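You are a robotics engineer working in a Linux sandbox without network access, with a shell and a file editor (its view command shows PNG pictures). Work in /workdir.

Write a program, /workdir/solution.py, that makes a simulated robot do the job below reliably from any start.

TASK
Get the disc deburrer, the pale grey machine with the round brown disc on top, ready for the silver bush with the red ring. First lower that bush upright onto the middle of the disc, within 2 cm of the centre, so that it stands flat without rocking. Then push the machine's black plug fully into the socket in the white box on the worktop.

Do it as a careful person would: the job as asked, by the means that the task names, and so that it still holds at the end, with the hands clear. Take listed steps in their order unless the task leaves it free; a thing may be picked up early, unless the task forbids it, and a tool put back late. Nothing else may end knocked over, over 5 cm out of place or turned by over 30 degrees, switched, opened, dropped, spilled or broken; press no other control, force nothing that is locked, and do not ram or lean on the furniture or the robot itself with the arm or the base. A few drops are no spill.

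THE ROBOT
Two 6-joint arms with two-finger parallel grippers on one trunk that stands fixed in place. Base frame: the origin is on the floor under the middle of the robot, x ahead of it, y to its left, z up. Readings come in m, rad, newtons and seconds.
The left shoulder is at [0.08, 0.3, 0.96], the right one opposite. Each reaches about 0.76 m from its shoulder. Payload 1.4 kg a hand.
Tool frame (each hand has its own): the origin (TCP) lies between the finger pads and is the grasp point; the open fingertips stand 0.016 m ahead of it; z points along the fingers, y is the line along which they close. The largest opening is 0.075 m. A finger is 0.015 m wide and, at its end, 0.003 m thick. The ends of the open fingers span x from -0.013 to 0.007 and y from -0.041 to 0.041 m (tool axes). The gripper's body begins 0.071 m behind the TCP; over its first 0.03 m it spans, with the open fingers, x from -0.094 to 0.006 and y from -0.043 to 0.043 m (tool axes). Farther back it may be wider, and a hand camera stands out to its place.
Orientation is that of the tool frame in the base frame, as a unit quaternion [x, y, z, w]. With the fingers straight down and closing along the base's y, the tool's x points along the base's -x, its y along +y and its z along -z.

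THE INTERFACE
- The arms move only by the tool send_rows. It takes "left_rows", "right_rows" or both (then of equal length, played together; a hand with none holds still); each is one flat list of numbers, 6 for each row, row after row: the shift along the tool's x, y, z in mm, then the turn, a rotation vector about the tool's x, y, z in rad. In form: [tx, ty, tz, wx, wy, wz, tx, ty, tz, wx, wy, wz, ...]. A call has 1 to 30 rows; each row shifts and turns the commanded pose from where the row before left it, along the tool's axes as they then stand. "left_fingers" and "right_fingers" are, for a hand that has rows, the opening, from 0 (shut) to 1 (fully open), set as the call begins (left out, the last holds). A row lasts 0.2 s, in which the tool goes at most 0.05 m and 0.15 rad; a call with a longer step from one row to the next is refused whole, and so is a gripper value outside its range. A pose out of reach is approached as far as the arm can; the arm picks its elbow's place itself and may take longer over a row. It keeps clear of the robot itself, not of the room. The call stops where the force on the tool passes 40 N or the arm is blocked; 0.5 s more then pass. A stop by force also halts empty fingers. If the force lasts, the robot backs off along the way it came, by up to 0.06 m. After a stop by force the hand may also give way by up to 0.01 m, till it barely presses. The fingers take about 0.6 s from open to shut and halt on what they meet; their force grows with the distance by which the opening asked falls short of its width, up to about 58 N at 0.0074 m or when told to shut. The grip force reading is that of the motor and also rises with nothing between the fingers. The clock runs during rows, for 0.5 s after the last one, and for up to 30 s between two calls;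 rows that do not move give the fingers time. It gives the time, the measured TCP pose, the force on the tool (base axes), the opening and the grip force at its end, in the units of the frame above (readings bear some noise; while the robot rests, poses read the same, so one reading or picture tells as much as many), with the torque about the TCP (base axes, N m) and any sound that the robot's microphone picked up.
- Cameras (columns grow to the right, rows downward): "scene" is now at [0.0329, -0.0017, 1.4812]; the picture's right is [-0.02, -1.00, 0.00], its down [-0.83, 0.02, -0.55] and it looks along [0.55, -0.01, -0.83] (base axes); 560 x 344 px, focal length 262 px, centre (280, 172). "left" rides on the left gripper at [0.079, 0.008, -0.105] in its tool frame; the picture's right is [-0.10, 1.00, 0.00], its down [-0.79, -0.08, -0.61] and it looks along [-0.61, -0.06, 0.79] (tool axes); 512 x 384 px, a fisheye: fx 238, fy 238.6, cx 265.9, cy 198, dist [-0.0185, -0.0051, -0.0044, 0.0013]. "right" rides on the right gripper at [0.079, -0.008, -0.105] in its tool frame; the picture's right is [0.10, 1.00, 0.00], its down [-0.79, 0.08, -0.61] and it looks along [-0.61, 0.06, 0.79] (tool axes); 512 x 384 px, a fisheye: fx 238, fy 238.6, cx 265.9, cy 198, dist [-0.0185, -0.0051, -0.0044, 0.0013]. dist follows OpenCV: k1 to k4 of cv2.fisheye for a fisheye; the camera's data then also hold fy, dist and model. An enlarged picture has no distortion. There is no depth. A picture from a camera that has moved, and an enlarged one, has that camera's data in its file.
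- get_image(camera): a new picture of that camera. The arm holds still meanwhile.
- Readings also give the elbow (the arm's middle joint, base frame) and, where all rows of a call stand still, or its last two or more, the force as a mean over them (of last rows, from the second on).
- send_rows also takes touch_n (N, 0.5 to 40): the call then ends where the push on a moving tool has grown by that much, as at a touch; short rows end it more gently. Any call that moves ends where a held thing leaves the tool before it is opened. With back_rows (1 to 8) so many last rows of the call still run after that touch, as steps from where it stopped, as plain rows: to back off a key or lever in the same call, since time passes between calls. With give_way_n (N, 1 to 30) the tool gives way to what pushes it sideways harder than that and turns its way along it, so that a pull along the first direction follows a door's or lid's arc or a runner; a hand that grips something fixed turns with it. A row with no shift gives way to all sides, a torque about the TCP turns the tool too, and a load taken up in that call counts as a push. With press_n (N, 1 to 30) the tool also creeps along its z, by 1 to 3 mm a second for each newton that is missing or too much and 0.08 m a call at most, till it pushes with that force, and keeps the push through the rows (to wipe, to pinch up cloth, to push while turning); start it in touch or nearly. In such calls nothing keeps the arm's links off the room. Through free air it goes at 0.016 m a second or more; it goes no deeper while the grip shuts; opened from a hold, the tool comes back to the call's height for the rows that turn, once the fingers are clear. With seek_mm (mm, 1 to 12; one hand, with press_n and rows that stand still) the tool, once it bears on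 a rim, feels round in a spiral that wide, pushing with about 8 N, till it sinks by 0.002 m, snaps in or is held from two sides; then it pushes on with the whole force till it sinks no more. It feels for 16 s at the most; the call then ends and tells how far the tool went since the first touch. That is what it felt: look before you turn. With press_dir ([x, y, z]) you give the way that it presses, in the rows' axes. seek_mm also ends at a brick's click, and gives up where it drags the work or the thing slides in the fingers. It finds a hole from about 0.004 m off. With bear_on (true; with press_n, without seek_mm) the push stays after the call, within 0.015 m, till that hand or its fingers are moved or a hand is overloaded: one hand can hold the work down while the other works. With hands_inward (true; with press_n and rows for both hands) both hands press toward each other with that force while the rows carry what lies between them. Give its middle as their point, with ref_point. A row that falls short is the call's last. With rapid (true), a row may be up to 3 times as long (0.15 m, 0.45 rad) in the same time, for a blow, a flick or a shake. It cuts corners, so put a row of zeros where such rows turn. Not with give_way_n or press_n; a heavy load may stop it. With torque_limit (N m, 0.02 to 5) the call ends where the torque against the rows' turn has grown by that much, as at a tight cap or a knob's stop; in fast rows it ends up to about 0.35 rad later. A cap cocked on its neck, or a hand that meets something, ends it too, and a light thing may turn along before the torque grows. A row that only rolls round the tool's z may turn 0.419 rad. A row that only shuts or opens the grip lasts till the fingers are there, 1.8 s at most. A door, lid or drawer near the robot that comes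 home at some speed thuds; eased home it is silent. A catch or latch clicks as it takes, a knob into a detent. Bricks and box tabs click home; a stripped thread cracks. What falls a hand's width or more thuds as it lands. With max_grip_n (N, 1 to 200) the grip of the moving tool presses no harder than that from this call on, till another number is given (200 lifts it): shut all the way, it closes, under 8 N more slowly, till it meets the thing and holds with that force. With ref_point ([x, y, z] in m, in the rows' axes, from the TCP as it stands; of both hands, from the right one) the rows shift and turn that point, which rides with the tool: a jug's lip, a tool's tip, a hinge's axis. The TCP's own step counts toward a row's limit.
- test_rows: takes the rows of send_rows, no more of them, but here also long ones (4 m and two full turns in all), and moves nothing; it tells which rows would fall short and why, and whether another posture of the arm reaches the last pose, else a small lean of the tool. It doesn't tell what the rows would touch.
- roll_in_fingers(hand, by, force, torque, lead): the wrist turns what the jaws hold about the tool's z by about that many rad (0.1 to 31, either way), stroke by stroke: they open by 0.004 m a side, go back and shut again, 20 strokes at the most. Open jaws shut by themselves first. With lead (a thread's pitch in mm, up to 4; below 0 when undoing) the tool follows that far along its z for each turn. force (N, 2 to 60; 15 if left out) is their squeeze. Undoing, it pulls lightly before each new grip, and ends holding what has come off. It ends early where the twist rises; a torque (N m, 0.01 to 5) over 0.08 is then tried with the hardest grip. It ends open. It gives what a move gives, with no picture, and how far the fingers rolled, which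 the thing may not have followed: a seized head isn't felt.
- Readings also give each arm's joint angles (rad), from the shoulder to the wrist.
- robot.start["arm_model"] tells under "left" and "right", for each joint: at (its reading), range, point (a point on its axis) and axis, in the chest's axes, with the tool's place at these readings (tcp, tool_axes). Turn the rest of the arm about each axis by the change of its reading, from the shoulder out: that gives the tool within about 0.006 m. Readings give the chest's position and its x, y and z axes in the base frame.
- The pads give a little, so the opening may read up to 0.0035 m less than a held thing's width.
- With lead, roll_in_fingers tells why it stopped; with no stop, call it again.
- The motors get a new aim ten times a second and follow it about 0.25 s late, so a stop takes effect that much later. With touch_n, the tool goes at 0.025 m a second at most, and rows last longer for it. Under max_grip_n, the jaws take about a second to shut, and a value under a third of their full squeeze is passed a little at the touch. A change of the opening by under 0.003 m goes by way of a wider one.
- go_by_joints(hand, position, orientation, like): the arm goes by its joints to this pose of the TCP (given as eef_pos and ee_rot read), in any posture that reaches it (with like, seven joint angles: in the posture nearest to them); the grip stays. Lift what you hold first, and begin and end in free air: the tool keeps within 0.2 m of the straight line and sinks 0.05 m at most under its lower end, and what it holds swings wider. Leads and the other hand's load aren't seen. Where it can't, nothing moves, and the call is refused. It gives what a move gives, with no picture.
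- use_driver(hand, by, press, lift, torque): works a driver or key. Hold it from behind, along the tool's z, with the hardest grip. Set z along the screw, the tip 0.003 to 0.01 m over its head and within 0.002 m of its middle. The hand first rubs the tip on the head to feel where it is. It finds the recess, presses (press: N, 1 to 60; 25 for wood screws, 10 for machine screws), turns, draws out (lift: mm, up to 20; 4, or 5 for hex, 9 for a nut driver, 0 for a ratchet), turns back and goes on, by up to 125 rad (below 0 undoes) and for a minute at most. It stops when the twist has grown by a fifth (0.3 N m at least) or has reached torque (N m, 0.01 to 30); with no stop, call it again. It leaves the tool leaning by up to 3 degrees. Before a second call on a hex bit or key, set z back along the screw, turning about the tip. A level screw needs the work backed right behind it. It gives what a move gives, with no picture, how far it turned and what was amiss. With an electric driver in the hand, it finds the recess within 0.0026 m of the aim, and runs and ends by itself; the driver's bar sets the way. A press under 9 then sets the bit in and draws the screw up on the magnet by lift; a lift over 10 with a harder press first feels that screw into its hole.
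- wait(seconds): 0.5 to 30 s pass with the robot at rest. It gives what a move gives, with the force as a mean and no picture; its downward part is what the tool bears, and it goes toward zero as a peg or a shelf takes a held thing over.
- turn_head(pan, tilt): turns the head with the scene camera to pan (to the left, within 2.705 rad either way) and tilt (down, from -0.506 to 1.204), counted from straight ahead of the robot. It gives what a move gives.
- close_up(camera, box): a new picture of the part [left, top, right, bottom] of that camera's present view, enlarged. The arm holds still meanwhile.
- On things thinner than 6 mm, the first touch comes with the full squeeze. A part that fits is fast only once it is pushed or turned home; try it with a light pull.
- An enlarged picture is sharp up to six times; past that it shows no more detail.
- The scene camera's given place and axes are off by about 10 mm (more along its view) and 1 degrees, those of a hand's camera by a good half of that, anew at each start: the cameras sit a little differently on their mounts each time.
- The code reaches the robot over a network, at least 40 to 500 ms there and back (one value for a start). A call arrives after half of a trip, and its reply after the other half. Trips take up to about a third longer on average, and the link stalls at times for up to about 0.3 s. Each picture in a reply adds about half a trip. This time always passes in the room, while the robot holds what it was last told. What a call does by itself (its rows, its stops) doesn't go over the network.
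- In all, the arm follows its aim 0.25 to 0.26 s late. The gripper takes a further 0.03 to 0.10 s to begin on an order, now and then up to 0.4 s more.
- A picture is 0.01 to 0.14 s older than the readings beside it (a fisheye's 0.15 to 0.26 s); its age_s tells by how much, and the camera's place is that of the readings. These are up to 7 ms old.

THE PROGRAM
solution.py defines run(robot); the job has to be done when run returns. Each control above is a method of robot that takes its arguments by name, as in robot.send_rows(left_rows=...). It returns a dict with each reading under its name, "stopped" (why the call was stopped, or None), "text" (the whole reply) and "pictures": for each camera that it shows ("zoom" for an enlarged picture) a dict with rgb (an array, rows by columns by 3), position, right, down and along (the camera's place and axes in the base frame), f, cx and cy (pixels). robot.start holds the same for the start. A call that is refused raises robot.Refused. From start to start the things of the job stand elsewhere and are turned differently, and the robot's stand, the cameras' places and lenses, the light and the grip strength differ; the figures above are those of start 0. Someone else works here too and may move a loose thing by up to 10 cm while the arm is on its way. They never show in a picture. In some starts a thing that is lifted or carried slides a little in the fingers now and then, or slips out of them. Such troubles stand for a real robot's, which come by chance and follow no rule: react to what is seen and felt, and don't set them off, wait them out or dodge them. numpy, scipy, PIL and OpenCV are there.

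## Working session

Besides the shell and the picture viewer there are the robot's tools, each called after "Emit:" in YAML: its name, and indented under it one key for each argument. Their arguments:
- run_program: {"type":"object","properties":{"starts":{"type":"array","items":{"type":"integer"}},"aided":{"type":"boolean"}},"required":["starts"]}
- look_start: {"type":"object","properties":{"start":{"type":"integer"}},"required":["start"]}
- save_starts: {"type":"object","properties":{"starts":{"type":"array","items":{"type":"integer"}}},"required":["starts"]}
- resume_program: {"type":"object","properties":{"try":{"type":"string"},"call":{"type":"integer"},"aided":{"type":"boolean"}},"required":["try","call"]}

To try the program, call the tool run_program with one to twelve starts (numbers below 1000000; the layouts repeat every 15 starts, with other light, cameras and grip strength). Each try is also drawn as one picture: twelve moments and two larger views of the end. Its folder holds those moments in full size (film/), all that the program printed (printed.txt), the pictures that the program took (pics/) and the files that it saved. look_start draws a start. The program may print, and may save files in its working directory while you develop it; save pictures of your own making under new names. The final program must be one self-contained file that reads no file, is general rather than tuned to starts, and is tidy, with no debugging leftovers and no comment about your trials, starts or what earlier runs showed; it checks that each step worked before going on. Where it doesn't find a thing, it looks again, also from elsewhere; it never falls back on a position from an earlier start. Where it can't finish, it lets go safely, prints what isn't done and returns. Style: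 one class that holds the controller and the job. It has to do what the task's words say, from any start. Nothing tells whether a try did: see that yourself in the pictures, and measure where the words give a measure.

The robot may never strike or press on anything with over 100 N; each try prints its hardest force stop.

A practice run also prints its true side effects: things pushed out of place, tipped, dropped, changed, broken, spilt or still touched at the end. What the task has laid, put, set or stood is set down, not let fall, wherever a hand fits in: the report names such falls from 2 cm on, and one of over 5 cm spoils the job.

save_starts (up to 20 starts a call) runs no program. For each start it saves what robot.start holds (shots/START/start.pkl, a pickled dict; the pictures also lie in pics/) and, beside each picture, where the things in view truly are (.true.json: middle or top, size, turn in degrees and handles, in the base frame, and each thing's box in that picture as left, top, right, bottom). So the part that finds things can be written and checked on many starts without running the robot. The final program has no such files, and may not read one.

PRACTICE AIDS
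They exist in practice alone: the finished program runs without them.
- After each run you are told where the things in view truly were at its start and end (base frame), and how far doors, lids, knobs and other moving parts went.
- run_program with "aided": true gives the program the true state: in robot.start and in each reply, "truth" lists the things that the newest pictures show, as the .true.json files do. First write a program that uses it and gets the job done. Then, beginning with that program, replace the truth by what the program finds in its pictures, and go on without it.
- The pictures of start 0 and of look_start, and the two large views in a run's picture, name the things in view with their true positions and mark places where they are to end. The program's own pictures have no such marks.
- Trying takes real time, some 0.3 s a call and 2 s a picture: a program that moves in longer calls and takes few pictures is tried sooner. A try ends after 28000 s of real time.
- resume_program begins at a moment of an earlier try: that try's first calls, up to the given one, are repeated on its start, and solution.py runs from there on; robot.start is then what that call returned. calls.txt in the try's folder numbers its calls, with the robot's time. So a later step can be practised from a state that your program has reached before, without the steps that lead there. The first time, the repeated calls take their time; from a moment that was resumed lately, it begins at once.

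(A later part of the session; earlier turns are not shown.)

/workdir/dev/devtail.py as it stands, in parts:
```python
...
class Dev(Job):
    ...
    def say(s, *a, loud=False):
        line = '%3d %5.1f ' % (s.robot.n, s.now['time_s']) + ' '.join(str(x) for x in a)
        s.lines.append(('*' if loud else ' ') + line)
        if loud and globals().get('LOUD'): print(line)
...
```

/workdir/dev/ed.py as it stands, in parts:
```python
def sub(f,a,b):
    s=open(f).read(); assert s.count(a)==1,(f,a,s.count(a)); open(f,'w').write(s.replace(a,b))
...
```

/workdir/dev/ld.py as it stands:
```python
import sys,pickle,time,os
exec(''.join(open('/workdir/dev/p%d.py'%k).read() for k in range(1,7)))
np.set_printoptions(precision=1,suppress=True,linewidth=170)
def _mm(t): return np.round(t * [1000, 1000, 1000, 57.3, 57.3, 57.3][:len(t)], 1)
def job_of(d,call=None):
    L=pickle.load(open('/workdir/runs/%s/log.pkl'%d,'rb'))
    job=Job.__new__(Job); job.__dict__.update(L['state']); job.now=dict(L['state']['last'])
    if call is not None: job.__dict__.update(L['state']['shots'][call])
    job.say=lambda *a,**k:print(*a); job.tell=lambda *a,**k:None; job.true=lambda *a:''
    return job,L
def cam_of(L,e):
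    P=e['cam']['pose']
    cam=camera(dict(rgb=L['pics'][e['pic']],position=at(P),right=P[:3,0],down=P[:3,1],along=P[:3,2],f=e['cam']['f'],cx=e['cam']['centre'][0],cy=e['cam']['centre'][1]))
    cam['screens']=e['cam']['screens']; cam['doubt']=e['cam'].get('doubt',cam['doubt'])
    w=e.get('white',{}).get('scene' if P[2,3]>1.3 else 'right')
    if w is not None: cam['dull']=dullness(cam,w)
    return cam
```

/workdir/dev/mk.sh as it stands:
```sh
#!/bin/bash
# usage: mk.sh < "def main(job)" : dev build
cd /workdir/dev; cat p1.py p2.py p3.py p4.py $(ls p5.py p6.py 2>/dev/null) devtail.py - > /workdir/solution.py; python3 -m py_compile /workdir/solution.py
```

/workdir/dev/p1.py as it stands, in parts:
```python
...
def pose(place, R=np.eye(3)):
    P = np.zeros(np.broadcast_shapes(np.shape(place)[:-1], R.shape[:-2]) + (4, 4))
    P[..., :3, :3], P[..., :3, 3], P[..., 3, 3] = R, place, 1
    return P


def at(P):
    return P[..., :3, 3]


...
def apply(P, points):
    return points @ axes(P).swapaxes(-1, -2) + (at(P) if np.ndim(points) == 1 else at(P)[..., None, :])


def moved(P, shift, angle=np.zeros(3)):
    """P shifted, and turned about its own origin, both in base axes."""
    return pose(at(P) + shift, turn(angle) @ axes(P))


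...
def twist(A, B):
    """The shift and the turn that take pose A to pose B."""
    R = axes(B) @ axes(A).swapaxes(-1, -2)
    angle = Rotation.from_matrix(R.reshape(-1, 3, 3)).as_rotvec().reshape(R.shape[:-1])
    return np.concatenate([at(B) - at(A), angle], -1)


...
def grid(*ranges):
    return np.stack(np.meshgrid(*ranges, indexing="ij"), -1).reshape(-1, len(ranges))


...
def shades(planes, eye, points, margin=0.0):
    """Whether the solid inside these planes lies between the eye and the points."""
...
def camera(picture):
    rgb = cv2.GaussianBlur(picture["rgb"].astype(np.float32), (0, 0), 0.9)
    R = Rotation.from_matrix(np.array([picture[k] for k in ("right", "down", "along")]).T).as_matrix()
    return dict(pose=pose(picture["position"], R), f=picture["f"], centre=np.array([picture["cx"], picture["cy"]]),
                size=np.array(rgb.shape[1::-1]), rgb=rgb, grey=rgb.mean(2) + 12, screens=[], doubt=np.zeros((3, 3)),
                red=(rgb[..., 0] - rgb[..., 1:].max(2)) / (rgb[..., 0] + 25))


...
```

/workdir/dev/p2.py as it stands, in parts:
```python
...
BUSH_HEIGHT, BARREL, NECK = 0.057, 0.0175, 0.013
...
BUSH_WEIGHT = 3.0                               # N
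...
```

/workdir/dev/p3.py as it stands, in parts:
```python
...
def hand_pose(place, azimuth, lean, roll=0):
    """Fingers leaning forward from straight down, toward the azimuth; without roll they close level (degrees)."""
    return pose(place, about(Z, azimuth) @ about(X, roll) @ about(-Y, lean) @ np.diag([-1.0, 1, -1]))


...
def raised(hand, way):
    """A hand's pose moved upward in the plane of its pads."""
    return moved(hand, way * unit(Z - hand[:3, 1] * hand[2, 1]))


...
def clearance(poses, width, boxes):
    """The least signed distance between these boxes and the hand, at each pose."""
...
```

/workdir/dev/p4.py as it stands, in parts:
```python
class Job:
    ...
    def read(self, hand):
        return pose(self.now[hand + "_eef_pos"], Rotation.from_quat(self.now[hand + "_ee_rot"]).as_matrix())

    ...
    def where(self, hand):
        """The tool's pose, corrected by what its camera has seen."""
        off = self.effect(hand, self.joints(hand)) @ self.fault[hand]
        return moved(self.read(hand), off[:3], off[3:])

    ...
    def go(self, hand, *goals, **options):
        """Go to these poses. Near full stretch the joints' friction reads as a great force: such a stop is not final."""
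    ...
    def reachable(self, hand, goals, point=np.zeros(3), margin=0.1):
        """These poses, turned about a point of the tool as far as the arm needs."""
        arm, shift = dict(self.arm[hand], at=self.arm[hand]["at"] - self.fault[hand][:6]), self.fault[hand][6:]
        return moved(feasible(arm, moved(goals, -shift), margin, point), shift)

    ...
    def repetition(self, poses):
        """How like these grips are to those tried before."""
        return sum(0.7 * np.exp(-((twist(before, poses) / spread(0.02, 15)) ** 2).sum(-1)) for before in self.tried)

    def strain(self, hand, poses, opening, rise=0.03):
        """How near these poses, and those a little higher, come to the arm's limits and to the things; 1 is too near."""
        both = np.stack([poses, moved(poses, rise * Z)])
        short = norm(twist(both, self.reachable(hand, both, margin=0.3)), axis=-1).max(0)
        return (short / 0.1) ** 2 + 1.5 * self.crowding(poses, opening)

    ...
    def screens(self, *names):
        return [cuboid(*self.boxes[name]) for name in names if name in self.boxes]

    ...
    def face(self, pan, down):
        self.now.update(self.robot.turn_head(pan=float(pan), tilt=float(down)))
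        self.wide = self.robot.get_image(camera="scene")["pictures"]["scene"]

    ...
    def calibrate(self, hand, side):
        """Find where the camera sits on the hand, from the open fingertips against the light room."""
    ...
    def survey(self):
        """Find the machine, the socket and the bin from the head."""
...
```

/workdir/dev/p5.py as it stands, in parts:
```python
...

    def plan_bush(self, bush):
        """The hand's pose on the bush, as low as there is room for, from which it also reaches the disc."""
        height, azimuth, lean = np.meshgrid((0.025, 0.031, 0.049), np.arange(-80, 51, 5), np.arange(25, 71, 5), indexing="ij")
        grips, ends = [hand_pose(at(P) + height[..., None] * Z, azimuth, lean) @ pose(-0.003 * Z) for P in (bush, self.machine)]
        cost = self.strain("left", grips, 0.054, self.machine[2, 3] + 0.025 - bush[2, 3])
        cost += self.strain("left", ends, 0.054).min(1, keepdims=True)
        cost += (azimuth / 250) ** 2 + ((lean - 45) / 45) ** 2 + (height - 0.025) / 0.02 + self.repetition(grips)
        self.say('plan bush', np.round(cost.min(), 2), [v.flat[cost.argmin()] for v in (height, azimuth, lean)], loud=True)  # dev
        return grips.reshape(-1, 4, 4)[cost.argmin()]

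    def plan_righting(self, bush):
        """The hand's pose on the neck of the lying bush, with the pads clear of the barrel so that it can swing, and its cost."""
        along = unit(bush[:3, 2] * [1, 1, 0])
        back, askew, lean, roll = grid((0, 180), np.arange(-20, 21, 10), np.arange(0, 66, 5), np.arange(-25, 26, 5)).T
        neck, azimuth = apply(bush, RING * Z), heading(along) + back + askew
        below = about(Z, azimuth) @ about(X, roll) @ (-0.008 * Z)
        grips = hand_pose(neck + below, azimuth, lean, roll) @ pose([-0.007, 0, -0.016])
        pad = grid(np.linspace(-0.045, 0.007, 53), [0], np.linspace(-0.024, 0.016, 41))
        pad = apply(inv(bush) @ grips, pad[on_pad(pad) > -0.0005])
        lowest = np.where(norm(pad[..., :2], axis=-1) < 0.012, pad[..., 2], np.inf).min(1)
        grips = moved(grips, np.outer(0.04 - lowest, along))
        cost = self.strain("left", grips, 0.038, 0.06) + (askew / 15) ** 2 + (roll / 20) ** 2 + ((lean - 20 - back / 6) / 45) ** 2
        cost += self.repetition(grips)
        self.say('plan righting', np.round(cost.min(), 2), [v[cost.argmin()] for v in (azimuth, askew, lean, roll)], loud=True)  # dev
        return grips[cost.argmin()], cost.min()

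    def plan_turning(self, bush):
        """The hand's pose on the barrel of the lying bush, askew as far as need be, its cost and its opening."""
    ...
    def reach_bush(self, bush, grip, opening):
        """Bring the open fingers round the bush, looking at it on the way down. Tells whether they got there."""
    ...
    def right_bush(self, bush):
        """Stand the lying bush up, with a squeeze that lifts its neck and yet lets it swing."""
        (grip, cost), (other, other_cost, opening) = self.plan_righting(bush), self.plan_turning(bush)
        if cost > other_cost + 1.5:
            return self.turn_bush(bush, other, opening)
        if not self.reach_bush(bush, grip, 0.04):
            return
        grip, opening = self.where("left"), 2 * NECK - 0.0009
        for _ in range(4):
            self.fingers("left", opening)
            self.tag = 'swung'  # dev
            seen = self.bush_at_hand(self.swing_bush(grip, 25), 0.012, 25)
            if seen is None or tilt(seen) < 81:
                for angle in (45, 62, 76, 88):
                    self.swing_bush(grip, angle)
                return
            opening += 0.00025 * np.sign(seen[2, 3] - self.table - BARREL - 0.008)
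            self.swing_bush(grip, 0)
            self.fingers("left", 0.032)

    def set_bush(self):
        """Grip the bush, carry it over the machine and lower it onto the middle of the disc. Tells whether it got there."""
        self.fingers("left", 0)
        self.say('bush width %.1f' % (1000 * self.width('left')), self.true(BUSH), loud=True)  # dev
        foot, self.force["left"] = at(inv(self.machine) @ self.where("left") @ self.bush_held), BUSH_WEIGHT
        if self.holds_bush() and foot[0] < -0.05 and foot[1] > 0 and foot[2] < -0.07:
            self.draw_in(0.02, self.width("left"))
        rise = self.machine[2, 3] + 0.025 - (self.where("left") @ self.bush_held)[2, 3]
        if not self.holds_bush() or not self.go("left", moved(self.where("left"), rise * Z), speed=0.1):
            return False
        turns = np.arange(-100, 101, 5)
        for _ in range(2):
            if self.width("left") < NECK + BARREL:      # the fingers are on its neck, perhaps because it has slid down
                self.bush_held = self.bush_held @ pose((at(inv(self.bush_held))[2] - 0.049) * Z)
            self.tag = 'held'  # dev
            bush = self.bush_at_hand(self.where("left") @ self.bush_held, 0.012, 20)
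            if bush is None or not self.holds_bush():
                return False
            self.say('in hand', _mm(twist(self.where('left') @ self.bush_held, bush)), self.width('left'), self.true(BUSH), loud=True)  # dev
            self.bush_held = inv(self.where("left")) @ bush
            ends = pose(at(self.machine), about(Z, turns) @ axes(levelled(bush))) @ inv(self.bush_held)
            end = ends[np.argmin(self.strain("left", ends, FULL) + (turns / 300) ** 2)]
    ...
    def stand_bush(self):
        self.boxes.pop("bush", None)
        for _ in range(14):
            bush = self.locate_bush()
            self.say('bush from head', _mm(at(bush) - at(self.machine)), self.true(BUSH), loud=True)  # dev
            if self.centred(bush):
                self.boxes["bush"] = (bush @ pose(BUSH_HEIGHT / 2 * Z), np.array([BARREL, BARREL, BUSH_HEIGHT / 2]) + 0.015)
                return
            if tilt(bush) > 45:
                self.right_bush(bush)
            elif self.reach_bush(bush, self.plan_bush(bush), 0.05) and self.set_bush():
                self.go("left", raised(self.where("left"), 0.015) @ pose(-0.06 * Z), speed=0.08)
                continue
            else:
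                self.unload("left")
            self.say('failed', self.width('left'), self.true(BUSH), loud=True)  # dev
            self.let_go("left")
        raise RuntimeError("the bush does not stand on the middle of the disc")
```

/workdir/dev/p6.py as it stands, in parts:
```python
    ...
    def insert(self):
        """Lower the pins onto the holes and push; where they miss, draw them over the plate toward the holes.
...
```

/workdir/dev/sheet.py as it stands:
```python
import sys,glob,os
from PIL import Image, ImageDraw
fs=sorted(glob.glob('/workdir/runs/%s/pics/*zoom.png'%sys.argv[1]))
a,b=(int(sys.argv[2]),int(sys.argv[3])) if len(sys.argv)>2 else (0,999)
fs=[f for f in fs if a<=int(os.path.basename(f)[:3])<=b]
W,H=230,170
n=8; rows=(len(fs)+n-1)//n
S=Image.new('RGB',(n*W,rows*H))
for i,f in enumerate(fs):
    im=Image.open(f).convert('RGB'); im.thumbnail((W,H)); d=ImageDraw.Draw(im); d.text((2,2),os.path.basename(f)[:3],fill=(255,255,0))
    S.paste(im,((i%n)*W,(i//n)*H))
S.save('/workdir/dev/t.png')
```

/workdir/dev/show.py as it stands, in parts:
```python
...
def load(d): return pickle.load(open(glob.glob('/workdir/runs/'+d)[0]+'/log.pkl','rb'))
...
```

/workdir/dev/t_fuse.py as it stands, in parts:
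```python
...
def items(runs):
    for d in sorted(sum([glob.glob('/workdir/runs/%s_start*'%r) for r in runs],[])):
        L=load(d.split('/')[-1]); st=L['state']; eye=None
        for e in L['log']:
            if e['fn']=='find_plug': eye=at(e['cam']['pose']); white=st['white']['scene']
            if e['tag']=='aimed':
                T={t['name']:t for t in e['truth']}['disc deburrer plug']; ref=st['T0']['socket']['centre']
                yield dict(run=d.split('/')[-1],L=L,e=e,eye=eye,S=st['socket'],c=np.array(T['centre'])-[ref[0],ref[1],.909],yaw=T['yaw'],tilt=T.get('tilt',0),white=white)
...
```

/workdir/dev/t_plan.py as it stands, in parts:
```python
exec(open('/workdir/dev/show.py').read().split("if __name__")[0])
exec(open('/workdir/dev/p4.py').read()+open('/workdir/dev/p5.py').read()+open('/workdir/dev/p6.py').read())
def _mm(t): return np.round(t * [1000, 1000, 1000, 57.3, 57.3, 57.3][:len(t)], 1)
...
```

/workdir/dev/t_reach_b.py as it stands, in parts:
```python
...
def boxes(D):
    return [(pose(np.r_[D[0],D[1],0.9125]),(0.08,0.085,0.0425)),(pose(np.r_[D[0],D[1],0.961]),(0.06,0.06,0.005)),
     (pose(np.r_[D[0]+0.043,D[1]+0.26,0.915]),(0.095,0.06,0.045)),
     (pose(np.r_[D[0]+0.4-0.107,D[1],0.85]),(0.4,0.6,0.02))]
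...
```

```bash
cd /workdir/dev; sed -n 115,172p p2.py; cat > t_wall.py <<'E'
exec(open('/workdir/dev/ld.py').read())
job,L=job_of('080_start222',30)
print(at(job.machine),job.table,{k:(np.round(at(inv(job.machine)@P)*1000),np.round(np.array(h)*1000)) for k,(P,h) in job.boxes.items()})
def info(b,g):
    out=[]
    for rise in (0.07,0.03,0):
        h=job.reachable('left',raised(g,rise))
        eye=at(h@job.mount['left'])
        pts=apply(b,np.outer(np.linspace(0,BUSH_HEIGHT,6),Z))
        hid=sum(shades(s,eye,pts) for s in job.screens('case','bin'))>0
        gaps={k:round(1000*float(clearance(h[None],0.054,[bx])[0])) for k,bx in job.boxes.items() if k in('case','bin','table','disc')}
        out.append('r%.2f hid%d %s short%.2f'%(rise,hid.sum(),gaps,norm(twist(h,raised(g,rise)))))
    return '\n   '.join(out)
for rel in ([0.013,0.111],):
    b=pose(apply(job.machine,np.array(rel+[job.table-job.machine[2,3]])))
    job.tried=[]
    for _ in range(8):
        g=job.plan_bush(b); print('  ',info(b,g)); job.tried.append(g)
E
python3 t_wall.py
```

```text
def foot_on(eye):
    """Whether the bush's barrel hides its neck from this eye."""
    return unit(eye)[..., 2:] < -0.85


def bush_outline(eye):
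    """Origin: the middle of the foot."""
    bands = [facing(circle(h * Z, NECK, 32, RED), eye) for h in (RING - 0.0024, RING + 0.0025)]
    bands[0][..., 6:9], bands[1][..., 6:9] = -Z, Z
    top, sole = [joined(circle(h * Z, 0.00465, 12, DARK), circle(h * Z, radius, n, EITHER)) + 0 * eye[..., None, :1]
                 for h, radius, n in ((BUSH_HEIGHT, 0.0127, 24), (0.0005, BARREL, 32))]
    top[..., 10] = unit(eye - BUSH_HEIGHT * Z)[..., 2:] > 0.15
    sole[..., 10] = unit(eye)[..., 2:] < -0.15
    sole[..., 12:, 10] = np.maximum(sole[..., 12:, 10], facing(circle(0 * Z, BARREL, 32, EITHER), eye)[..., 10])
    upper = joined(rod(eye, 0.04 * Z, 0.055 * Z, NECK, 8, EITHER), top, *bands)
    upper[..., 10] *= ~foot_on(eye)
    return joined(rod(eye, 0.002 * Z, 0.032 * Z, BARREL, 12, EITHER), sole, upper)


def bush_poses(cam, places, lying):
    """The bush standing or lying on these places, as far as nothing hides them."""
    for screen in cam["screens"]:
        places = places[~shades(screen, at(cam["pose"]), places + BARREL * Z)]
    if not lying:
        return pose(places)
    return placed(places, pose(BARREL * Z, about(Z, np.arange(0, 360, 15)) @ about(Y, 90)) @ pose(-0.025 * Z))


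def ringed(cam, poses):
    """How much redder a bush at these poses would be on its ring than above and below it."""
    toward = apply(inv(poses), at(cam["pose"]))
    around = about(Z, heading(toward)[:, None] + (-45, -20, 0, 20, 45)) @ X * NECK
    below, ring, above = [project(cam, apply(poses, around + h * Z)) for h in (RING - 0.006, RING, RING + 0.006)]
    red = sample(cam["red"], ring)
    return np.minimum(red - sample(cam["red"], below), red - sample(cam["red"], above)).mean(1) * within(cam, ring).all(1)


def find_bush(cam, poses, sigma):
    """The likeliest of these poses of the bush."""
    if len(poses) and not foot_on(apply(inv(poses[len(poses) // 2]), at(cam["pose"]))):
        band = in_parts(lambda part: ringed(cam, part), poses)
        poses = poses[band > max(0.06, 0.5 * band.max())]
    guesses = likeliest(cam, bush_outline, poses, 4) if len(poses) else []
    return max((fit([cam], bush_outline, P, sigma, 0.004) for P in guesses), key=merit, default=NOTHING)


def find_bin(cam, table, R, height=0.09):
    """A box, turned like R, round the largest red thing on the worktop."""
    for pixels in blobs(cam["red"] > 0.3):
        ends = [on_level(cam, pixels, z) @ R for z in (table, table + height)]
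        low, high = np.max([e.min(0) for e in ends], 0)[:2], np.min([e.max(0) for e in ends], 0)[:2]
        if (high - low > 0.05).all():
            return [(pose(np.r_[(R @ np.r_[low + high, 0])[:2] / 2, table + height / 2], R), np.r_[high - low, height] / 2)]
    return []


[ 0.6 -0.   1. ] 0.867271684992022 {'table': (array([ 261.,  200., -147.]), array([400., 400.,  50.])), 'beyond': (array([ 263., -560., -147.]), array([400., 300.,  50.])), 'socket': (array([ -38., -148.,  -78.]), array([42., 42., 20.])), 'case': (array([  0.,  -0., -54.]), array([80., 85., 42.])), 'disc': (array([ 0.,  0., -5.]), array([60., 60.,  5.])), 'bin': (array([ 47., 264., -52.]), array([94., 59., 45.]))}
plan bush 6.74 [np.float64(0.025), np.int64(-50), np.int64(55)]
   r0.07 hid0 {'table': 76, 'case': 0, 'disc': 21, 'bin': 8} short0.00
   r0.03 hid0 {'table': 36, 'case': -4, 'disc': 22, 'bin': 4} short0.00
   r0.00 hid0 {'table': 6, 'case': -4, 'disc': 21, 'bin': -2} short0.00
plan bush 7.44 [np.float64(0.025), np.int64(-50), np.int64(55)]
   r0.07 hid0 {'table': 76, 'case': 0, 'disc': 21, 'bin': 8} short0.00
   r0.03 hid0 {'table': 36, 'case': -4, 'disc': 22, 'bin': 4} short0.00
   r0.00 hid0 {'table': 6, 'case': -4, 'disc': 21, 'bin': -2} short0.00
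plan bush 8.13 [np.float64(0.049), np.int64(-50), np.int64(55)]
   r0.07 hid0 {'table': 100, 'case': 20, 'disc': 28, 'bin': 16} short0.00
   r0.03 hid0 {'table': 60, 'case': -4, 'disc': 21, 'bin': 4} short0.00
   r0.00 hid0 {'table': 30, 'case': -4, 'disc': 22, 'bin': 4} short0.00
plan bush 8.3 [np.float64(0.025), np.int64(-50), np.int64(55)]
   r0.07 hid0 {'table': 76, 'case': 0, 'disc': 21, 'bin': 8} short0.00
   r0.03 hid0 {'table': 36, 'case': -4, 'disc': 22, 'bin': 4} short0.00
   r0.00 hid0 {'table': 6, 'case': -4, 'disc': 21, 'bin': -2} short0.00
plan bush 9.0 [np.float64(0.049), np.int64(-50), np.int64(55)]
   r0.07 hid0 {'table': 100, 'case': 20, 'disc': 28, 'bin': 16} short0.00
   r0.03 hid0 {'table': 60, 'case': -4, 'disc': 21, 'bin': 4} short0.00
   r0.00 hid0 {'table': 30, 'case': -4, 'disc': 22, 'bin': 4} short0.00
plan bush 9.17 [np.float64(0.025), np.int64(-50), np.int64(55)]
   r0.07 hid0 {'table': 76, 'case': 0, 'disc': 21, 'bin': 8} short0.00
   r0.03 hid0 {'table': 36, 'case': -4, 'disc': 22, 'bin': 4} short0.00
   r0.00 hid0 {'table': 6, 'case': -4, 'disc': 21, 'bin': -2} short0.00
plan bush 9.86 [np.float64(0.049), np.int64(-50), np.int64(55)]
   r0.07 hid0 {'table': 100, 'case': 20, 'disc': 28, 'bin': 16} short0.00
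   r0.03 hid0 {'table': 60, 'case': -4, 'disc': 21, 'bin': 4} short0.00
   r0.00 hid0 {'table': 30, 'case': -4, 'disc': 22, 'bin': 4} short0.00
plan bush 10.04 [np.float64(0.025), np.int64(-50), np.int64(55)]
   r0.07 hid0 {'table': 76, 'case': 0, 'disc': 21, 'bin': 8} short0.00
   r0.03 hid0 {'table': 36, 'case': -4, 'disc': 22, 'bin': 4} short0.00
   r0.00 hid0 {'table': 6, 'case': -4, 'disc': 21, 'bin': -2} short0.00
```

```bash
cd /workdir/dev; cat > t_wall2.py <<'E'
exec(open('/workdir/dev/ld.py').read())
from multiprocessing import Pool
job,L=job_of('080_start222',30); job.tried=[]
def gaps(h,o): return {k:round(1000*float(clearance(h[None],o,[bx])[0])) for k,bx in job.boxes.items() if k in('case','bin','table','disc')}
def one(rel):
    b=pose(apply(job.machine,np.array(list(rel)+[job.table-job.machine[2,3]])))
    height, azimuth, lean = grid((0.025, 0.031, 0.049), np.arange(-80, 51, 5), np.arange(25, 71, 5)).T
    grips=hand_pose(at(b) + height[..., None] * Z, azimuth, lean) @ pose(-0.003 * Z)
    c0=job.strain('left',grips,0.054,job.machine[2,3]+0.025-b[2,3]); k=c0.argmin()
    s='%s old %.1f %s'%(np.round(np.array(rel)*1000),c0[k],[round(float(v[k]),3) for v in (height,azimuth,lean)])
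    azimuth, lean, roll = grid(np.arange(-110, 61, 10), np.arange(5, 76, 10), np.arange(-30,31,10)).T
    for deep in (0.003,0.01):
        grips=hand_pose(at(b) + 0.05 * Z, azimuth, lean, roll) @ pose(-deep * Z)
        c=job.strain('left',grips,0.04,0.05); c2=c+(roll/20)**2; k=c2.argmin()
        s+=' | neck %.1f %s %s'%(c[k],[int(v[k]) for v in (azimuth,lean,roll)],list(gaps(grips[k],0.04).values()))
    return s
if __name__=='__main__':
    with Pool(4) as p:
        for s in p.map(one,[(x,y) for y in (0.107,0.115,0.13,0.16,0.185) for x in (-0.07,-0.03,0.013,0.05,0.09)]): print(s)
E
nproc; time python3 t_wall2.py
```

```text
2
[-70. 107.] old 0.1 [0.049, -80.0, 50.0] | neck 0.2 [-80, 45, 0] [36, 9, 39, 24] | neck 0.1 [-80, 45, 0] [41, 14, 44, 25]
[-30. 107.] old 1.9 [0.025, -70.0, 50.0] | neck 1.1 [-70, 55, 0] [31, 1, 31, 6] | neck 0.4 [-70, 55, 0] [35, 7, 36, 8]
[ 13. 107.] old 15.2 [0.025, -55.0, 55.0] | neck 1.2 [60, 15, -30] [26, 1, 24, 4] | neck 1.2 [-50, 55, 0] [35, 1, 27, 7]
[ 50. 107.] old 28.7 [0.025, -45.0, 60.0] | neck 2.0 [60, 15, -30] [26, 1, 6, 4] | neck 2.2 [-30, 65, -10] [7, -1, 28, 2]
[ 90. 107.] old 26.2 [0.049, -35.0, 65.0] | neck 2.1 [-30, 55, -10] [27, -1, 28, 1] | neck 1.5 [-30, 65, -10] [7, 0, 31, 2]
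[-70. 115.] old 0.0 [0.049, -80.0, 50.0] | neck 0.1 [-80, 45, 0] [36, 16, 47, 24] | neck 0.0 [-80, 45, 0] [41, 21, 52, 25]
[-30. 115.] old 0.4 [0.049, -70.0, 55.0] | neck 0.4 [-60, 55, 0] [31, 7, 34, 12] | neck 0.3 [-60, 45, 0] [41, 9, 32, 19]
[ 13. 115.] old 1.4 [0.049, -50.0, 55.0] | neck 0.7 [-50, 55, 0] [31, 5, 30, 4] | neck 0.3 [-50, 55, 0] [35, 9, 35, 7]
[ 50. 115.] old 4.2 [0.049, -35.0, 65.0] | neck 0.9 [-30, 65, 0] [7, 3, 27, 3] | neck 0.4 [-30, 55, -10] [31, 7, 34, 8]
[ 90. 115.] old 4.8 [0.049, -25.0, 65.0] | neck 0.5 [-20, 55, -10] [27, 5, 32, 11] | neck 0.4 [-20, 55, -10] [31, 7, 34, 12]
[-70. 130.] old 0.1 [0.049, -50.0, 55.0] | neck 0.0 [-80, 35, 0] [35, 25, 49, 23] | neck 0.0 [-50, 55, 0] [35, 24, 59, 25]
[-30. 130.] old 0.3 [0.049, -25.0, 60.0] | neck 0.1 [-60, 35, 0] [35, 13, 34, 17] | neck 0.0 [-60, 35, 0] [41, 18, 39, 18]
[ 13. 130.] old 0.4 [0.049, -15.0, 60.0] | neck 0.2 [-20, 45, 0] [36, 11, 33, 14] | neck 0.1 [-20, 45, 0] [41, 13, 35, 13]
[ 50. 130.] old 0.4 [0.049, -15.0, 60.0] | neck 0.2 [-20, 45, 0] [36, 11, 33, 14] | neck 0.1 [-20, 45, 0] [41, 13, 35, 13]
[ 90. 130.] old 0.4 [0.049, -15.0, 60.0] | neck 0.3 [-10, 55, 0] [31, 8, 32, 19] | neck 0.2 [-10, 65, 0] [10, 10, 33, 13]
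[-70. 160.] old 0.0 [0.049, 15.0, 45.0] | neck 0.0 [20, 55, 0] [37, 26, 53, 26] | neck 0.0 [10, 75, 0] [42, 36, 66, 29]
[-30. 160.] old 0.4 [0.049, 15.0, 65.0] | neck 0.1 [10, 65, 0] [19, 18, 47, 13] | neck 0.1 [10, 65, 0] [26, 19, 47, 14]
[ 13. 160.] old 0.5 [0.049, 15.0, 65.0] | neck 0.2 [20, 55, 0] [31, 11, 28, 13] | neck 0.1 [20, 45, 0] [41, 15, 37, 13]
[ 50. 160.] old 0.5 [0.049, 15.0, 65.0] | neck 0.3 [10, 55, 0] [31, 19, 41, 9] | neck 0.2 [10, 65, 0] [10, 13, 37, 11]
[ 90. 160.] old 0.5 [0.049, 15.0, 65.0] | neck 0.3 [10, 55, 0] [31, 19, 41, 9] | neck 0.2 [10, 65, 0] [10, 13, 33, 11]
[-70. 185.] old 0.0 [0.049, 35.0, 45.0] | neck 0.0 [40, 45, 0] [36, 32, 59, 26] | neck 0.0 [40, 45, 0] [41, 30, 58, 30]
[-30. 185.] old 8.9 [0.025, 50.0, 45.0] | neck 0.2 [-90, 5, 20] [29, 18, 38, 10] | neck 0.2 [-90, 5, 20] [36, 23, 41, 10]
[ 13. 185.] old 44.6 [0.025, 45.0, 60.0] | neck 1.3 [-90, 5, 20] [29, 13, 37, 8] | neck 1.4 [-90, 5, 20] [36, 18, 37, 8]
[ 50. 185.] old 52.0 [0.025, 40.0, 60.0] | neck 0.7 [-90, 5, 30] [27, 12, 37, 7] | neck 0.7 [-90, 5, 30] [33, 12, 37, 7]
[ 90. 185.] old 52.9 [0.049, 40.0, 70.0] | neck 4.0 [-80, 15, 30] [26, 14, 37, 4] | neck 5.4 [30, 65, 10] [7, 4, 7, -3]
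real	0m5.338s
user	0m9.775s
sys	0m0.426s
```

```bash
cd /workdir/dev; cat ed.py
python3 - <<'E'
import sys; sys.path.insert(0,'/workdir/dev')
s=open('/workdir/dev/p5.py').read()
a=s.index('    def plan_bush(self, bush):'); b=s.index('    def plan_righting(self, bush):')
s=s[:a]+'''    def hidden(self, grips, bush):
        """How much of the bush the machine and the bin hide from the left camera on its way down to these grips."""
        eyes = at(grips @ self.mount["left"]) + np.outer((0.07, 0.03), Z)[:, None]
        points = apply(bush, np.outer(np.linspace(0, BUSH_HEIGHT, 5), Z))
        return np.any([shades(screen, eyes, points, 0.01) for screen in self.screens("case", "bin")], 0).mean((0, 2))

    def plan_bush(self, bush):
        """The hand's pose on the bush, from which it also reaches the disc, and its opening. The fingers go on the barrel,
        or in a tight place with their tips on the neck."""
        holds = np.array([(0.025, 0.003, 0.05, 0), (0.031, 0.003, 0.05, 0)] + [(0.05, 0.008, 0.038, r) for r in range(-20, 21, 10)])
        hold, azimuth, lean = np.meshgrid(np.arange(len(holds)), np.arange(-95, 61, 5), np.arange(10, 71, 5), indexing="ij")
        height, back, opening, roll = np.moveaxis(holds[hold], -1, 0)
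        grips, ends = [hand_pose(at(P) + height[..., None] * Z, azimuth, lean, r) @ pose(-back[..., None] * Z)
                       for P, r in ((bush, roll), (self.machine, 0))]
        cost = self.strain("left", grips, opening + 0.004, self.machine[2, 3] + 0.025 - bush[2, 3])
        cost += self.strain("left", ends, 0.054).min(1, keepdims=True)
        cost += (azimuth / 250) ** 2 + ((lean - 45) / 45) ** 2 + (height - 0.025) / 0.02 + (roll / 15) ** 2
        grips = grips.reshape(-1, 4, 4)
        best = np.argmin(cost.ravel() + 2 * self.hidden(grips, bush) + self.repetition(grips))
        self.say('plan bush', np.round(cost.flat[best], 2), [float(v.flat[best]) for v in (height, azimuth, lean, roll)], loud=True)  # dev
        return grips[best], opening.flat[best]

'''+s[b:]
s=s.replace("self.reach_bush(bush, self.plan_bush(bush), 0.05)","self.reach_bush(bush, *self.plan_bush(bush))")
open('/workdir/dev/p5.py','w').write(s)
E
cat > t_wall.py <<'E'
exec(open('/workdir/dev/ld.py').read())
job,L=job_of('080_start222',30)
def info(b,g,o):
    out=[]
    for rise in (0.07,0.03,0):
        h=job.reachable('left',raised(g,rise))
        gaps=[round(1000*float(clearance(h[None],o+0.004,[bx])[0])) for k,bx in job.boxes.items() if k in('case','bin','table','disc')]
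        out.append('%s s%.2f'%(gaps,norm(twist(h,raised(g,rise)))))
    return ' '.join(out)+' hid %.2f'%job.hidden(g[None],b)[0]
for rel in [(0.013,0.111)]+[(x,y) for y in (0.107,0.125,0.15,0.185) for x in (-0.085,-0.04,0.013,0.06)]:
    b=pose(apply(job.machine,np.array(list(rel)+[job.table-job.machine[2,3]])))
    job.tried=[]
    for _ in range(4 if rel==(0.013,0.111) else 1):
        t=time.time(); print(rel,end=' '); g,o=job.plan_bush(b); print('      ',info(b,g,o),'%.1fs'%(time.time()-t)); job.tried.append(g)
E
python3 t_wall.py
```

```text
def sub(f,a,b):
    s=open(f).read(); assert s.count(a)==1,(f,a,s.count(a)); open(f,'w').write(s.replace(a,b))
def between(f,a,b,new):
    s=open(f).read(); i=s.index(a); j=s.index(b,i) if b else len(s); open(f,'w').write(s[:i]+new+s[j:])
(0.013, 0.111) plan bush 2.34 [0.05, -45.0, 60.0, 0.0]
       [91, 25, 34, 25] s0.00 [51, 2, 28, 16] s0.00 [21, 2, 29, 9] s0.00 hid 0.00 0.9s
(0.013, 0.111) plan bush 2.37 [0.05, -45.0, 55.0, 0.0]
       [104, 25, 34, 30] s0.00 [64, 2, 27, 16] s0.00 [34, 2, 27, 14] s0.00 hid 0.00 0.8s
(0.013, 0.111) plan bush 3.07 [0.05, -15.0, 55.0, -10.0]
       [99, 30, 41, 51] s0.00 [60, 6, 31, 26] s0.00 [30, 1, 26, 25] s0.00 hid 0.00 0.9s
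(0.013, 0.111) plan bush 2.92 [0.05, -30.0, 65.0, 0.0]
       [79, 24, 31, 43] s0.00 [39, 0, 25, 24] s0.00 [9, 0, 25, 7] s0.00 hid 0.00 0.8s
(-0.085, 0.107) plan bush 0.36 [0.025, -40.0, 55.0, 0.0]
       [82, 13, 36, 58] s0.00 [42, 12, 43, 51] s0.00 [12, 12, 45, 46] s0.00 hid 0.00 0.8s
(-0.04, 0.107) plan bush 1.43 [0.025, -75.0, 50.0, 0.0]
       [81, 4, 27, 9] s0.00 [41, 1, 32, 5] s0.00 [11, 1, 29, 5] s0.00 hid 0.00 0.8s
(0.013, 0.107) plan bush 4.21 [0.05, -45.0, 60.0, 0.0]
       [91, 24, 30, 25] s0.00 [51, -2, 24, 16] s0.00 [21, -2, 25, 9] s0.00 hid 0.00 0.8s
(0.06, 0.107) plan bush 6.11 [0.05, -35.0, 65.0, -10.0]
       [75, 29, 37, -2] s0.00 [36, 2, 27, 2] s0.00 [6, -3, 27, -2] s0.00 hid 0.00 0.8s
(-0.085, 0.125) plan bush 0.35 [0.025, -35.0, 55.0, 0.0]
       [82, 14, 45, 48] s0.00 [42, 13, 50, 41] s0.00 [12, 13, 53, 39] s0.00 hid 0.00 0.8s
(-0.04, 0.125) plan bush 0.83 [0.025, -30.0, 65.0, 0.0]
       [52, 9, 32, 25] s0.00 [13, 7, 32, 16] s0.00 [5, 6, 33, 12] s0.00 hid 0.00 0.8s
(0.013, 0.125) plan bush 1.37 [0.031, -40.0, 50.0, 0.0]
       [87, 12, 33, 32] s0.00 [47, 6, 30, 8] s0.00 [17, 3, 27, 3] s0.00 hid 0.00 0.9s
(0.06, 0.125) plan bush 1.57 [0.05, -20.0, 55.0, 0.0]
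       [104, 29, 43, 27] s0.00 [64, 14, 36, 18] s0.00 [34, 9, 32, 14] s0.00 hid 0.00 0.9s
(-0.085, 0.15) plan bush 0.33 [0.025, 0.0, 55.0, 0.0]
       [82, 33, 59, 35] s0.00 [42, 26, 53, 35] s0.00 [12, 21, 48, 35] s0.00 hid 0.00 0.9s
(-0.04, 0.15) plan bush 0.45 [0.025, 0.0, 60.0, 0.0]
       [73, 28, 48, 19] s0.00 [42, 17, 42, 13] s0.00 [12, 11, 38, 10] s0.00 hid 0.00 0.9s
(0.013, 0.15) plan bush 0.79 [0.025, 5.0, 55.0, 0.0]
       [76, 27, 42, 19] s0.00 [36, 7, 32, 6] s0.00 [6, 7, 34, 5] s0.00 hid 0.00 0.9s
(0.06, 0.15) plan bush 0.77 [0.025, 5.0, 55.0, 0.0]
       [76, 27, 42, 19] s0.00 [36, 7, 32, 6] s0.00 [6, 7, 34, 5] s0.00 hid 0.00 0.8s
(-0.085, 0.185) plan bush 0.33 [0.025, 0.0, 55.0, 0.0]
       [82, 66, 93, 25] s0.00 [42, 59, 86, 25] s0.00 [12, 54, 81, 25] s0.00 hid 0.00 0.9s
(-0.04, 0.185) plan bush 0.96 [0.025, 50.0, 55.0, 0.0]
       [76, 25, 46, 6] s0.00 [36, 23, 31, 5] s0.00 [6, 4, 30, 5] s0.00 hid 0.00 0.9s
(0.013, 0.185) plan bush 10.03 [0.05, 40.0, 65.0, 10.0]
       [75, -5, 21, 25] s0.00 [36, -1, 22, 0] s0.00 [6, -4, 6, -4] s0.00 hid 0.00 0.9s
(0.06, 0.185) plan bush 12.07 [0.05, 35.0, 70.0, 0.0]
       [67, -8, 20, 21] s0.00 [27, -8, 31, -5] s0.00 [-3, -5, 2, -5] s0.00 hid 0.00 0.9s
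```

```bash
cd /workdir/dev; python3 - <<'E'
from ed import *
sub('p5.py','''        cost += self.repetition(grips)
        self.say('plan righting\'''','''        cost += self.repetition(grips)
        self.say('plan righting\'''')
sub('p5.py','''        (grip, cost), (other, other_cost, opening) = self.plan_righting(bush), self.plan_turning(bush)
        if cost > other_cost + 1.5:
''','''        (grip, cost), (other, other_cost, opening) = self.plan_righting(bush), self.plan_turning(bush)
        stand = apply(bush, -BARREL * Z)            # where it will come to stand
        cramped = any((walls @ np.r_[stand, 1]).max() < BARREL + 0.015 for walls in self.screens("case", "bin"))
        if cost + 3 * cramped > other_cost + 1.5:
''')
sub('p5.py','''        foot, self.force["left"] = at(inv(self.machine) @ self.where("left") @ self.bush_held), BUSH_WEIGHT
''','''        foot, self.force["left"] = at(inv(self.machine) @ self.where("left") @ self.bush_held), BUSH_WEIGHT
        axis = self.bush_held[:3, 2]                # the pads turn it into line with them
        self.bush_held = moved(np.eye(4), 0, np.cross(axis, axis * [1, 0, 1])) @ self.bush_held
''')
sub('p5.py','''self.go("left", moved(self.where("left"), rise * Z), speed=0.1):''','''self.go("left", raised(self.where("left"), rise), speed=0.1):''')
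sub('p5.py','''pose((at(inv(self.bush_held))[2] - 0.049) * Z)''','''pose(min(0, at(inv(self.bush_held))[2] - 0.049) * Z)''')
E
cat > exp_s.py <<'E'
CAP=2000
_run=run
def run(robot):
    st=_pk.load(open('/workdir/shots/%d/start.pkl'%START,'rb'))
    now={k:v for k,v in robot.start.items() if k!='pictures'}
    class R:
        start=dict(st,**now); Refused=robot.Refused
        def __getattr__(s,n): return getattr(robot,n)
    R.start['pictures']=dict(st['pictures'])
    global ST; ST=st
    _run(R())
def main(job):
    h='left'
    job.home={k:pose(ST[k+'_eef_pos'],Rotation.from_quat(ST[k+'_ee_rot']).as_matrix()) for k in ('left','right')}
    job.mount={k:inv(job.home[k])@camera(job.fisheye[k])['pose'] for k in ('left','right')}
    job.T0={'abrasive disc':dict(centre=[0.597,0,0.961]),'socket':dict(centre=[0.557,-0.147,0.9])}
    job.face(0,0.8); job.survey(); job.go(h,hand_pose([0.42,0.3,job.table+0.22],0,50)); job.calibrate(h,1); job.stand_bush()
START=257
E
bash mk.sh < exp_s.py; grep -n "def work" -A45 p6.py
```

```text
383:    def work(self):
384-        self.survey()
385-        self.calibrate("left", 1)
386-        self.stand_bush()
387-        self.done.add("bush")
388-        self.park("left")
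389-        self.calibrate("right", -1)
390-        self.plug_up()
391-        self.done.add("plug")
392-        self.park("right")
393-        if not self.centred(self.bush_from_head()):
394-            self.say('bush again', loud=True)  # dev
395-            self.done.remove("bush")
396-            self.stand_bush()
397-            self.done.add("bush")
398-            self.park("left")
399-
400-    def withdraw(self):
401-        """Set down what the hands still hold, and take them clear."""
402-        for hand in self.arm:
403-            self.unload(hand)
404-            self.let_go(hand)
405-            self.park(hand)
406-
407-    def run(self):
408-        try:
409-            self.work()
410-            print("The bush stands on the middle of the disc, and the plug is in its socket.")
411-        except Exception as trouble:
412-            steps = dict(bush="standing the bush on the disc", plug="pushing the plug into its socket")
413-            left = "; ".join(text for step, text in steps.items() if step not in self.done)
414-            print(f"Stopped: {trouble}. Not done: {left or 'the last check'}.")
415-            if self.boxes:
416-                with contextlib.suppress(self.robot.Refused):
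417-                    self.withdraw()
418-
419-
420-def run(robot):
421-    Job(robot).run()
```

Emit:
save_starts:
  starts: [257,262]

```text
shots/257: start.pkl, pics/000_scene.true.json, pics/000_right.true.json, pics/000_left.true.json
shots/262: start.pkl, pics/000_scene.true.json, pics/000_right.true.json, pics/000_left.true.json
```

Emit:
resume_program:
  try: "086_start257"
  call: 143
  aided: true

```text
start 257: the program ran to its end; ended at 706 s after 216 calls; force stops 0; side effects: reject bin was pushed out of place; picture: runs/088_start257/film.png
truly, at the start (base frame, m): red-ringed short bush middle [0.558, 0.12, 0.899], turned -127.0 degrees; abrasive disc middle [0.597, 0.0, 0.961], turned to 0.0 degrees (shut 0.0, open 360.0); disc deburrer plug middle [0.666, -0.14, 0.891], turned 35.0 degrees; socket middle [0.557, -0.147, 0.898], turned 90.0 degrees; reject bin middle [0.64, 0.26, 0.915], turned 90.0 degrees; suction head middle [0.595, -0.53, 0.89], turned 90.0 degrees; vent button middle [0.595, -0.53, 0.922], slid to -0.0 (shut 0.0, open 0.003); disc deburrer cord middle [0.667, -0.144, 0.888]; machined bush middle [0.8, -0.142, 0.902], turned 90.0 degrees; finished part carrier middle [0.8, -0.11, 0.876], turned 90.0 degrees
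truly, at the end (base frame, m): red-ringed short bush middle [0.684, 0.221, 0.899], turned 114.0 degrees; abrasive disc middle [0.597, 0.0, 0.961], turned to 0.0 degrees (shut 0.0, open 360.0); disc deburrer plug middle [0.666, -0.14, 0.891], turned 35.0 degrees; socket middle [0.557, -0.147, 0.898], turned 90.0 degrees; suction head middle [0.595, -0.53, 0.89], turned 90.0 degrees; vent button middle [0.595, -0.53, 0.922], slid to -0.0 (shut 0.0, open 0.003); disc deburrer cord middle [0.667, -0.144, 0.888]; reject bin middle [0.632, 0.31, 0.915], turned 94.0 degrees; machined bush middle [0.8, -0.142, 0.902], turned 90.0 degrees; finished part carrier middle [0.8, -0.11, 0.876], turned 90.0 degrees
truly, parts that move: abrasive disc turns from 0 (shut) to 360 (open) degrees: 0 at the start, 0 to 0 on the way, 0 at the end; vent button slides from 0 (shut) to 3 (open) mm: -0 at the start, -0 to -0 on the way, -0 at the end
What the left hand held has slipped out.
What the left hand held has slipped out.
What the left hand held has slipped out.
the bush is not to be seen
```

```bash
cd /workdir; grep '^\*' runs/088_start257/lines.txt | cut -c1-220; python3 dev/sheet.py 088_start257
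```

```text
* 16 302.2 bush from head [ 15.4 115.8 -97.9] TRUE [ 13. 111.  31.] yaw -107.0 tilt 9
* 16 302.2 plan bush 1.73 [0.05, -45.0, 55.0, 0.0]
* 36 339.7 bush width 25.1 TRUE [ 14. 110.  33.] yaw -105.0 tilt 5
* 37 342.9 SEND left False stopped in row 12 (left hand): the held thing left the tool; the commanded pose is no []
* 37 342.9 failed 0.0 TRUE [-15. 179.  17.] yaw 74.0 tilt 91
* 43 353.8 bush from head [ 12.8 173.9 -80.3] TRUE [-15. 179.  17.] yaw 74.0 tilt 91
* 43 353.8 plan righting 8.15 [np.float64(364.5437307168705), np.int64(20), np.int64(60), np.int64(25)]
* 43 353.8 plan turning 6.93 [np.float64(374.5437307168705), np.int64(30), np.int64(55), np.int64(10)]
* 60 387.6 arc 25 0.0257 TRUE [ -1. 185.  27.] yaw 101.0 tilt 69
* 63 392.3 SEND left False stopped in row 5 (left hand): the held thing left the tool; the commanded pose is now []
* 65 394.9 arc 45 0.0249 TRUE [ -5. 175.  18.] yaw 109.0 tilt 90
* 69 401.3 arc 62 0.0249 TRUE [ -5. 175.  18.] yaw 109.0 tilt 90
* 72 406.3 arc 76 0.0249 TRUE [ -5. 175.  18.] yaw 109.0 tilt 90
* 75 411.1 arc 88 0.0249 TRUE [ -5. 175.  18.] yaw 109.0 tilt 90
* 75 411.1 failed 0.0249 TRUE [ -5. 175.  18.] yaw 109.0 tilt 90
* 81 423.8 bush from head [ 22.4 187.7 -80.3] TRUE [ -5. 175.  18.] yaw 109.0 tilt 90
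* 81 423.8 plan righting 0.39 [np.float64(19.226116694953703), np.int64(0), np.int64(60), np.int64(5)]
* 81 423.8 plan turning 3.95 [np.float64(37.2261166949537), np.int64(18), np.int64(50), np.int64(10)]
* 99 459.1 arc 25 0.0255 TRUE [  4. 180.  31.] yaw 108.0 tilt 79
*103 464.7 arc 45 0.0255 TRUE [ 18. 184.  38.] yaw 106.0 tilt 65
*105 467.8 arc 62 0.0255 TRUE [ 31. 189.  39.] yaw 105.0 tilt 57
*107 470.6 arc 76 0.0255 TRUE [ 41. 192.  36.] yaw 104.0 tilt 53
*109 473.5 arc 88 0.0255 TRUE [ 50. 195.  32.] yaw 104.0 tilt 51
*109 473.5 failed 0.0255 TRUE [ 50. 195.  32.] yaw 104.0 tilt 51
*115 485.2 bush from head [ 66.8 206.4 -80.7] TRUE [ 39. 194.  18.] yaw 111.0 tilt 90
*115 485.2 plan righting 8.56 [np.float64(30.607904053995014), np.int64(10), np.int64(55), np.int64(20)]
*115 485.2 plan turning 114.11 [np.float64(50.607904053995014), np.int64(30), np.int64(60), np.int64(0)]
*134 532.7 SEND left False stopped in row 9 (left hand): the held thing left the tool; the commanded pose is now []
*135 534.0 arc 25 0.0249 TRUE [ 43. 198.  17.] yaw 123.0 tilt 90
*140 542.2 arc 45 0.0249 TRUE [ 47. 191.  18.] yaw 123.0 tilt 90
*143 548.2 arc 62 0.0249 TRUE [ 47. 191.  18.] yaw 123.0 tilt 90
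*147 554.8 arc 76 0.0249 TRUE [ 47. 192.  17.] yaw 123.0 tilt 90
*151 561.0 arc 88 0.0249 TRUE [ 47. 192.  17.] yaw 123.0 tilt 90
*151 561.0 failed 0.0249 TRUE [ 47. 192.  17.] yaw 123.0 tilt 90
*158 578.5 bush from head [ 70.8 210.9 -80.6] TRUE [ 47. 192.  17.] yaw 123.0 tilt 90
*158 578.5 plan righting 1.59 [np.float64(33.980505244937575), np.int64(0), np.int64(55), np.int64(5)]
*158 578.5 plan turning 115.75 [np.float64(51.980505244937575), np.int64(18), np.int64(55), np.int64(0)]
*180 628.8 arc 25 0.0255 TRUE [ 53. 197.  27.] yaw 122.0 tilt 67
*184 634.7 arc 45 0.0255 TRUE [ 62. 205.  33.] yaw 118.0 tilt 43
*187 639.3 arc 62 0.0255 TRUE [ 75. 212.  33.] yaw 118.0 tilt 40
*191 645.2 arc 76 0.0255 TRUE [ 83. 218.  33.] yaw 117.0 tilt 26
*195 653.5 arc 88 0.0255 TRUE [ 86. 220.  30.] yaw 114.0 tilt 5
*195 653.5 failed 0.0255 TRUE [ 86. 220.  30.] yaw 114.0 tilt 5
*216 697.4 GAVE UP the bush is not to be seen
```

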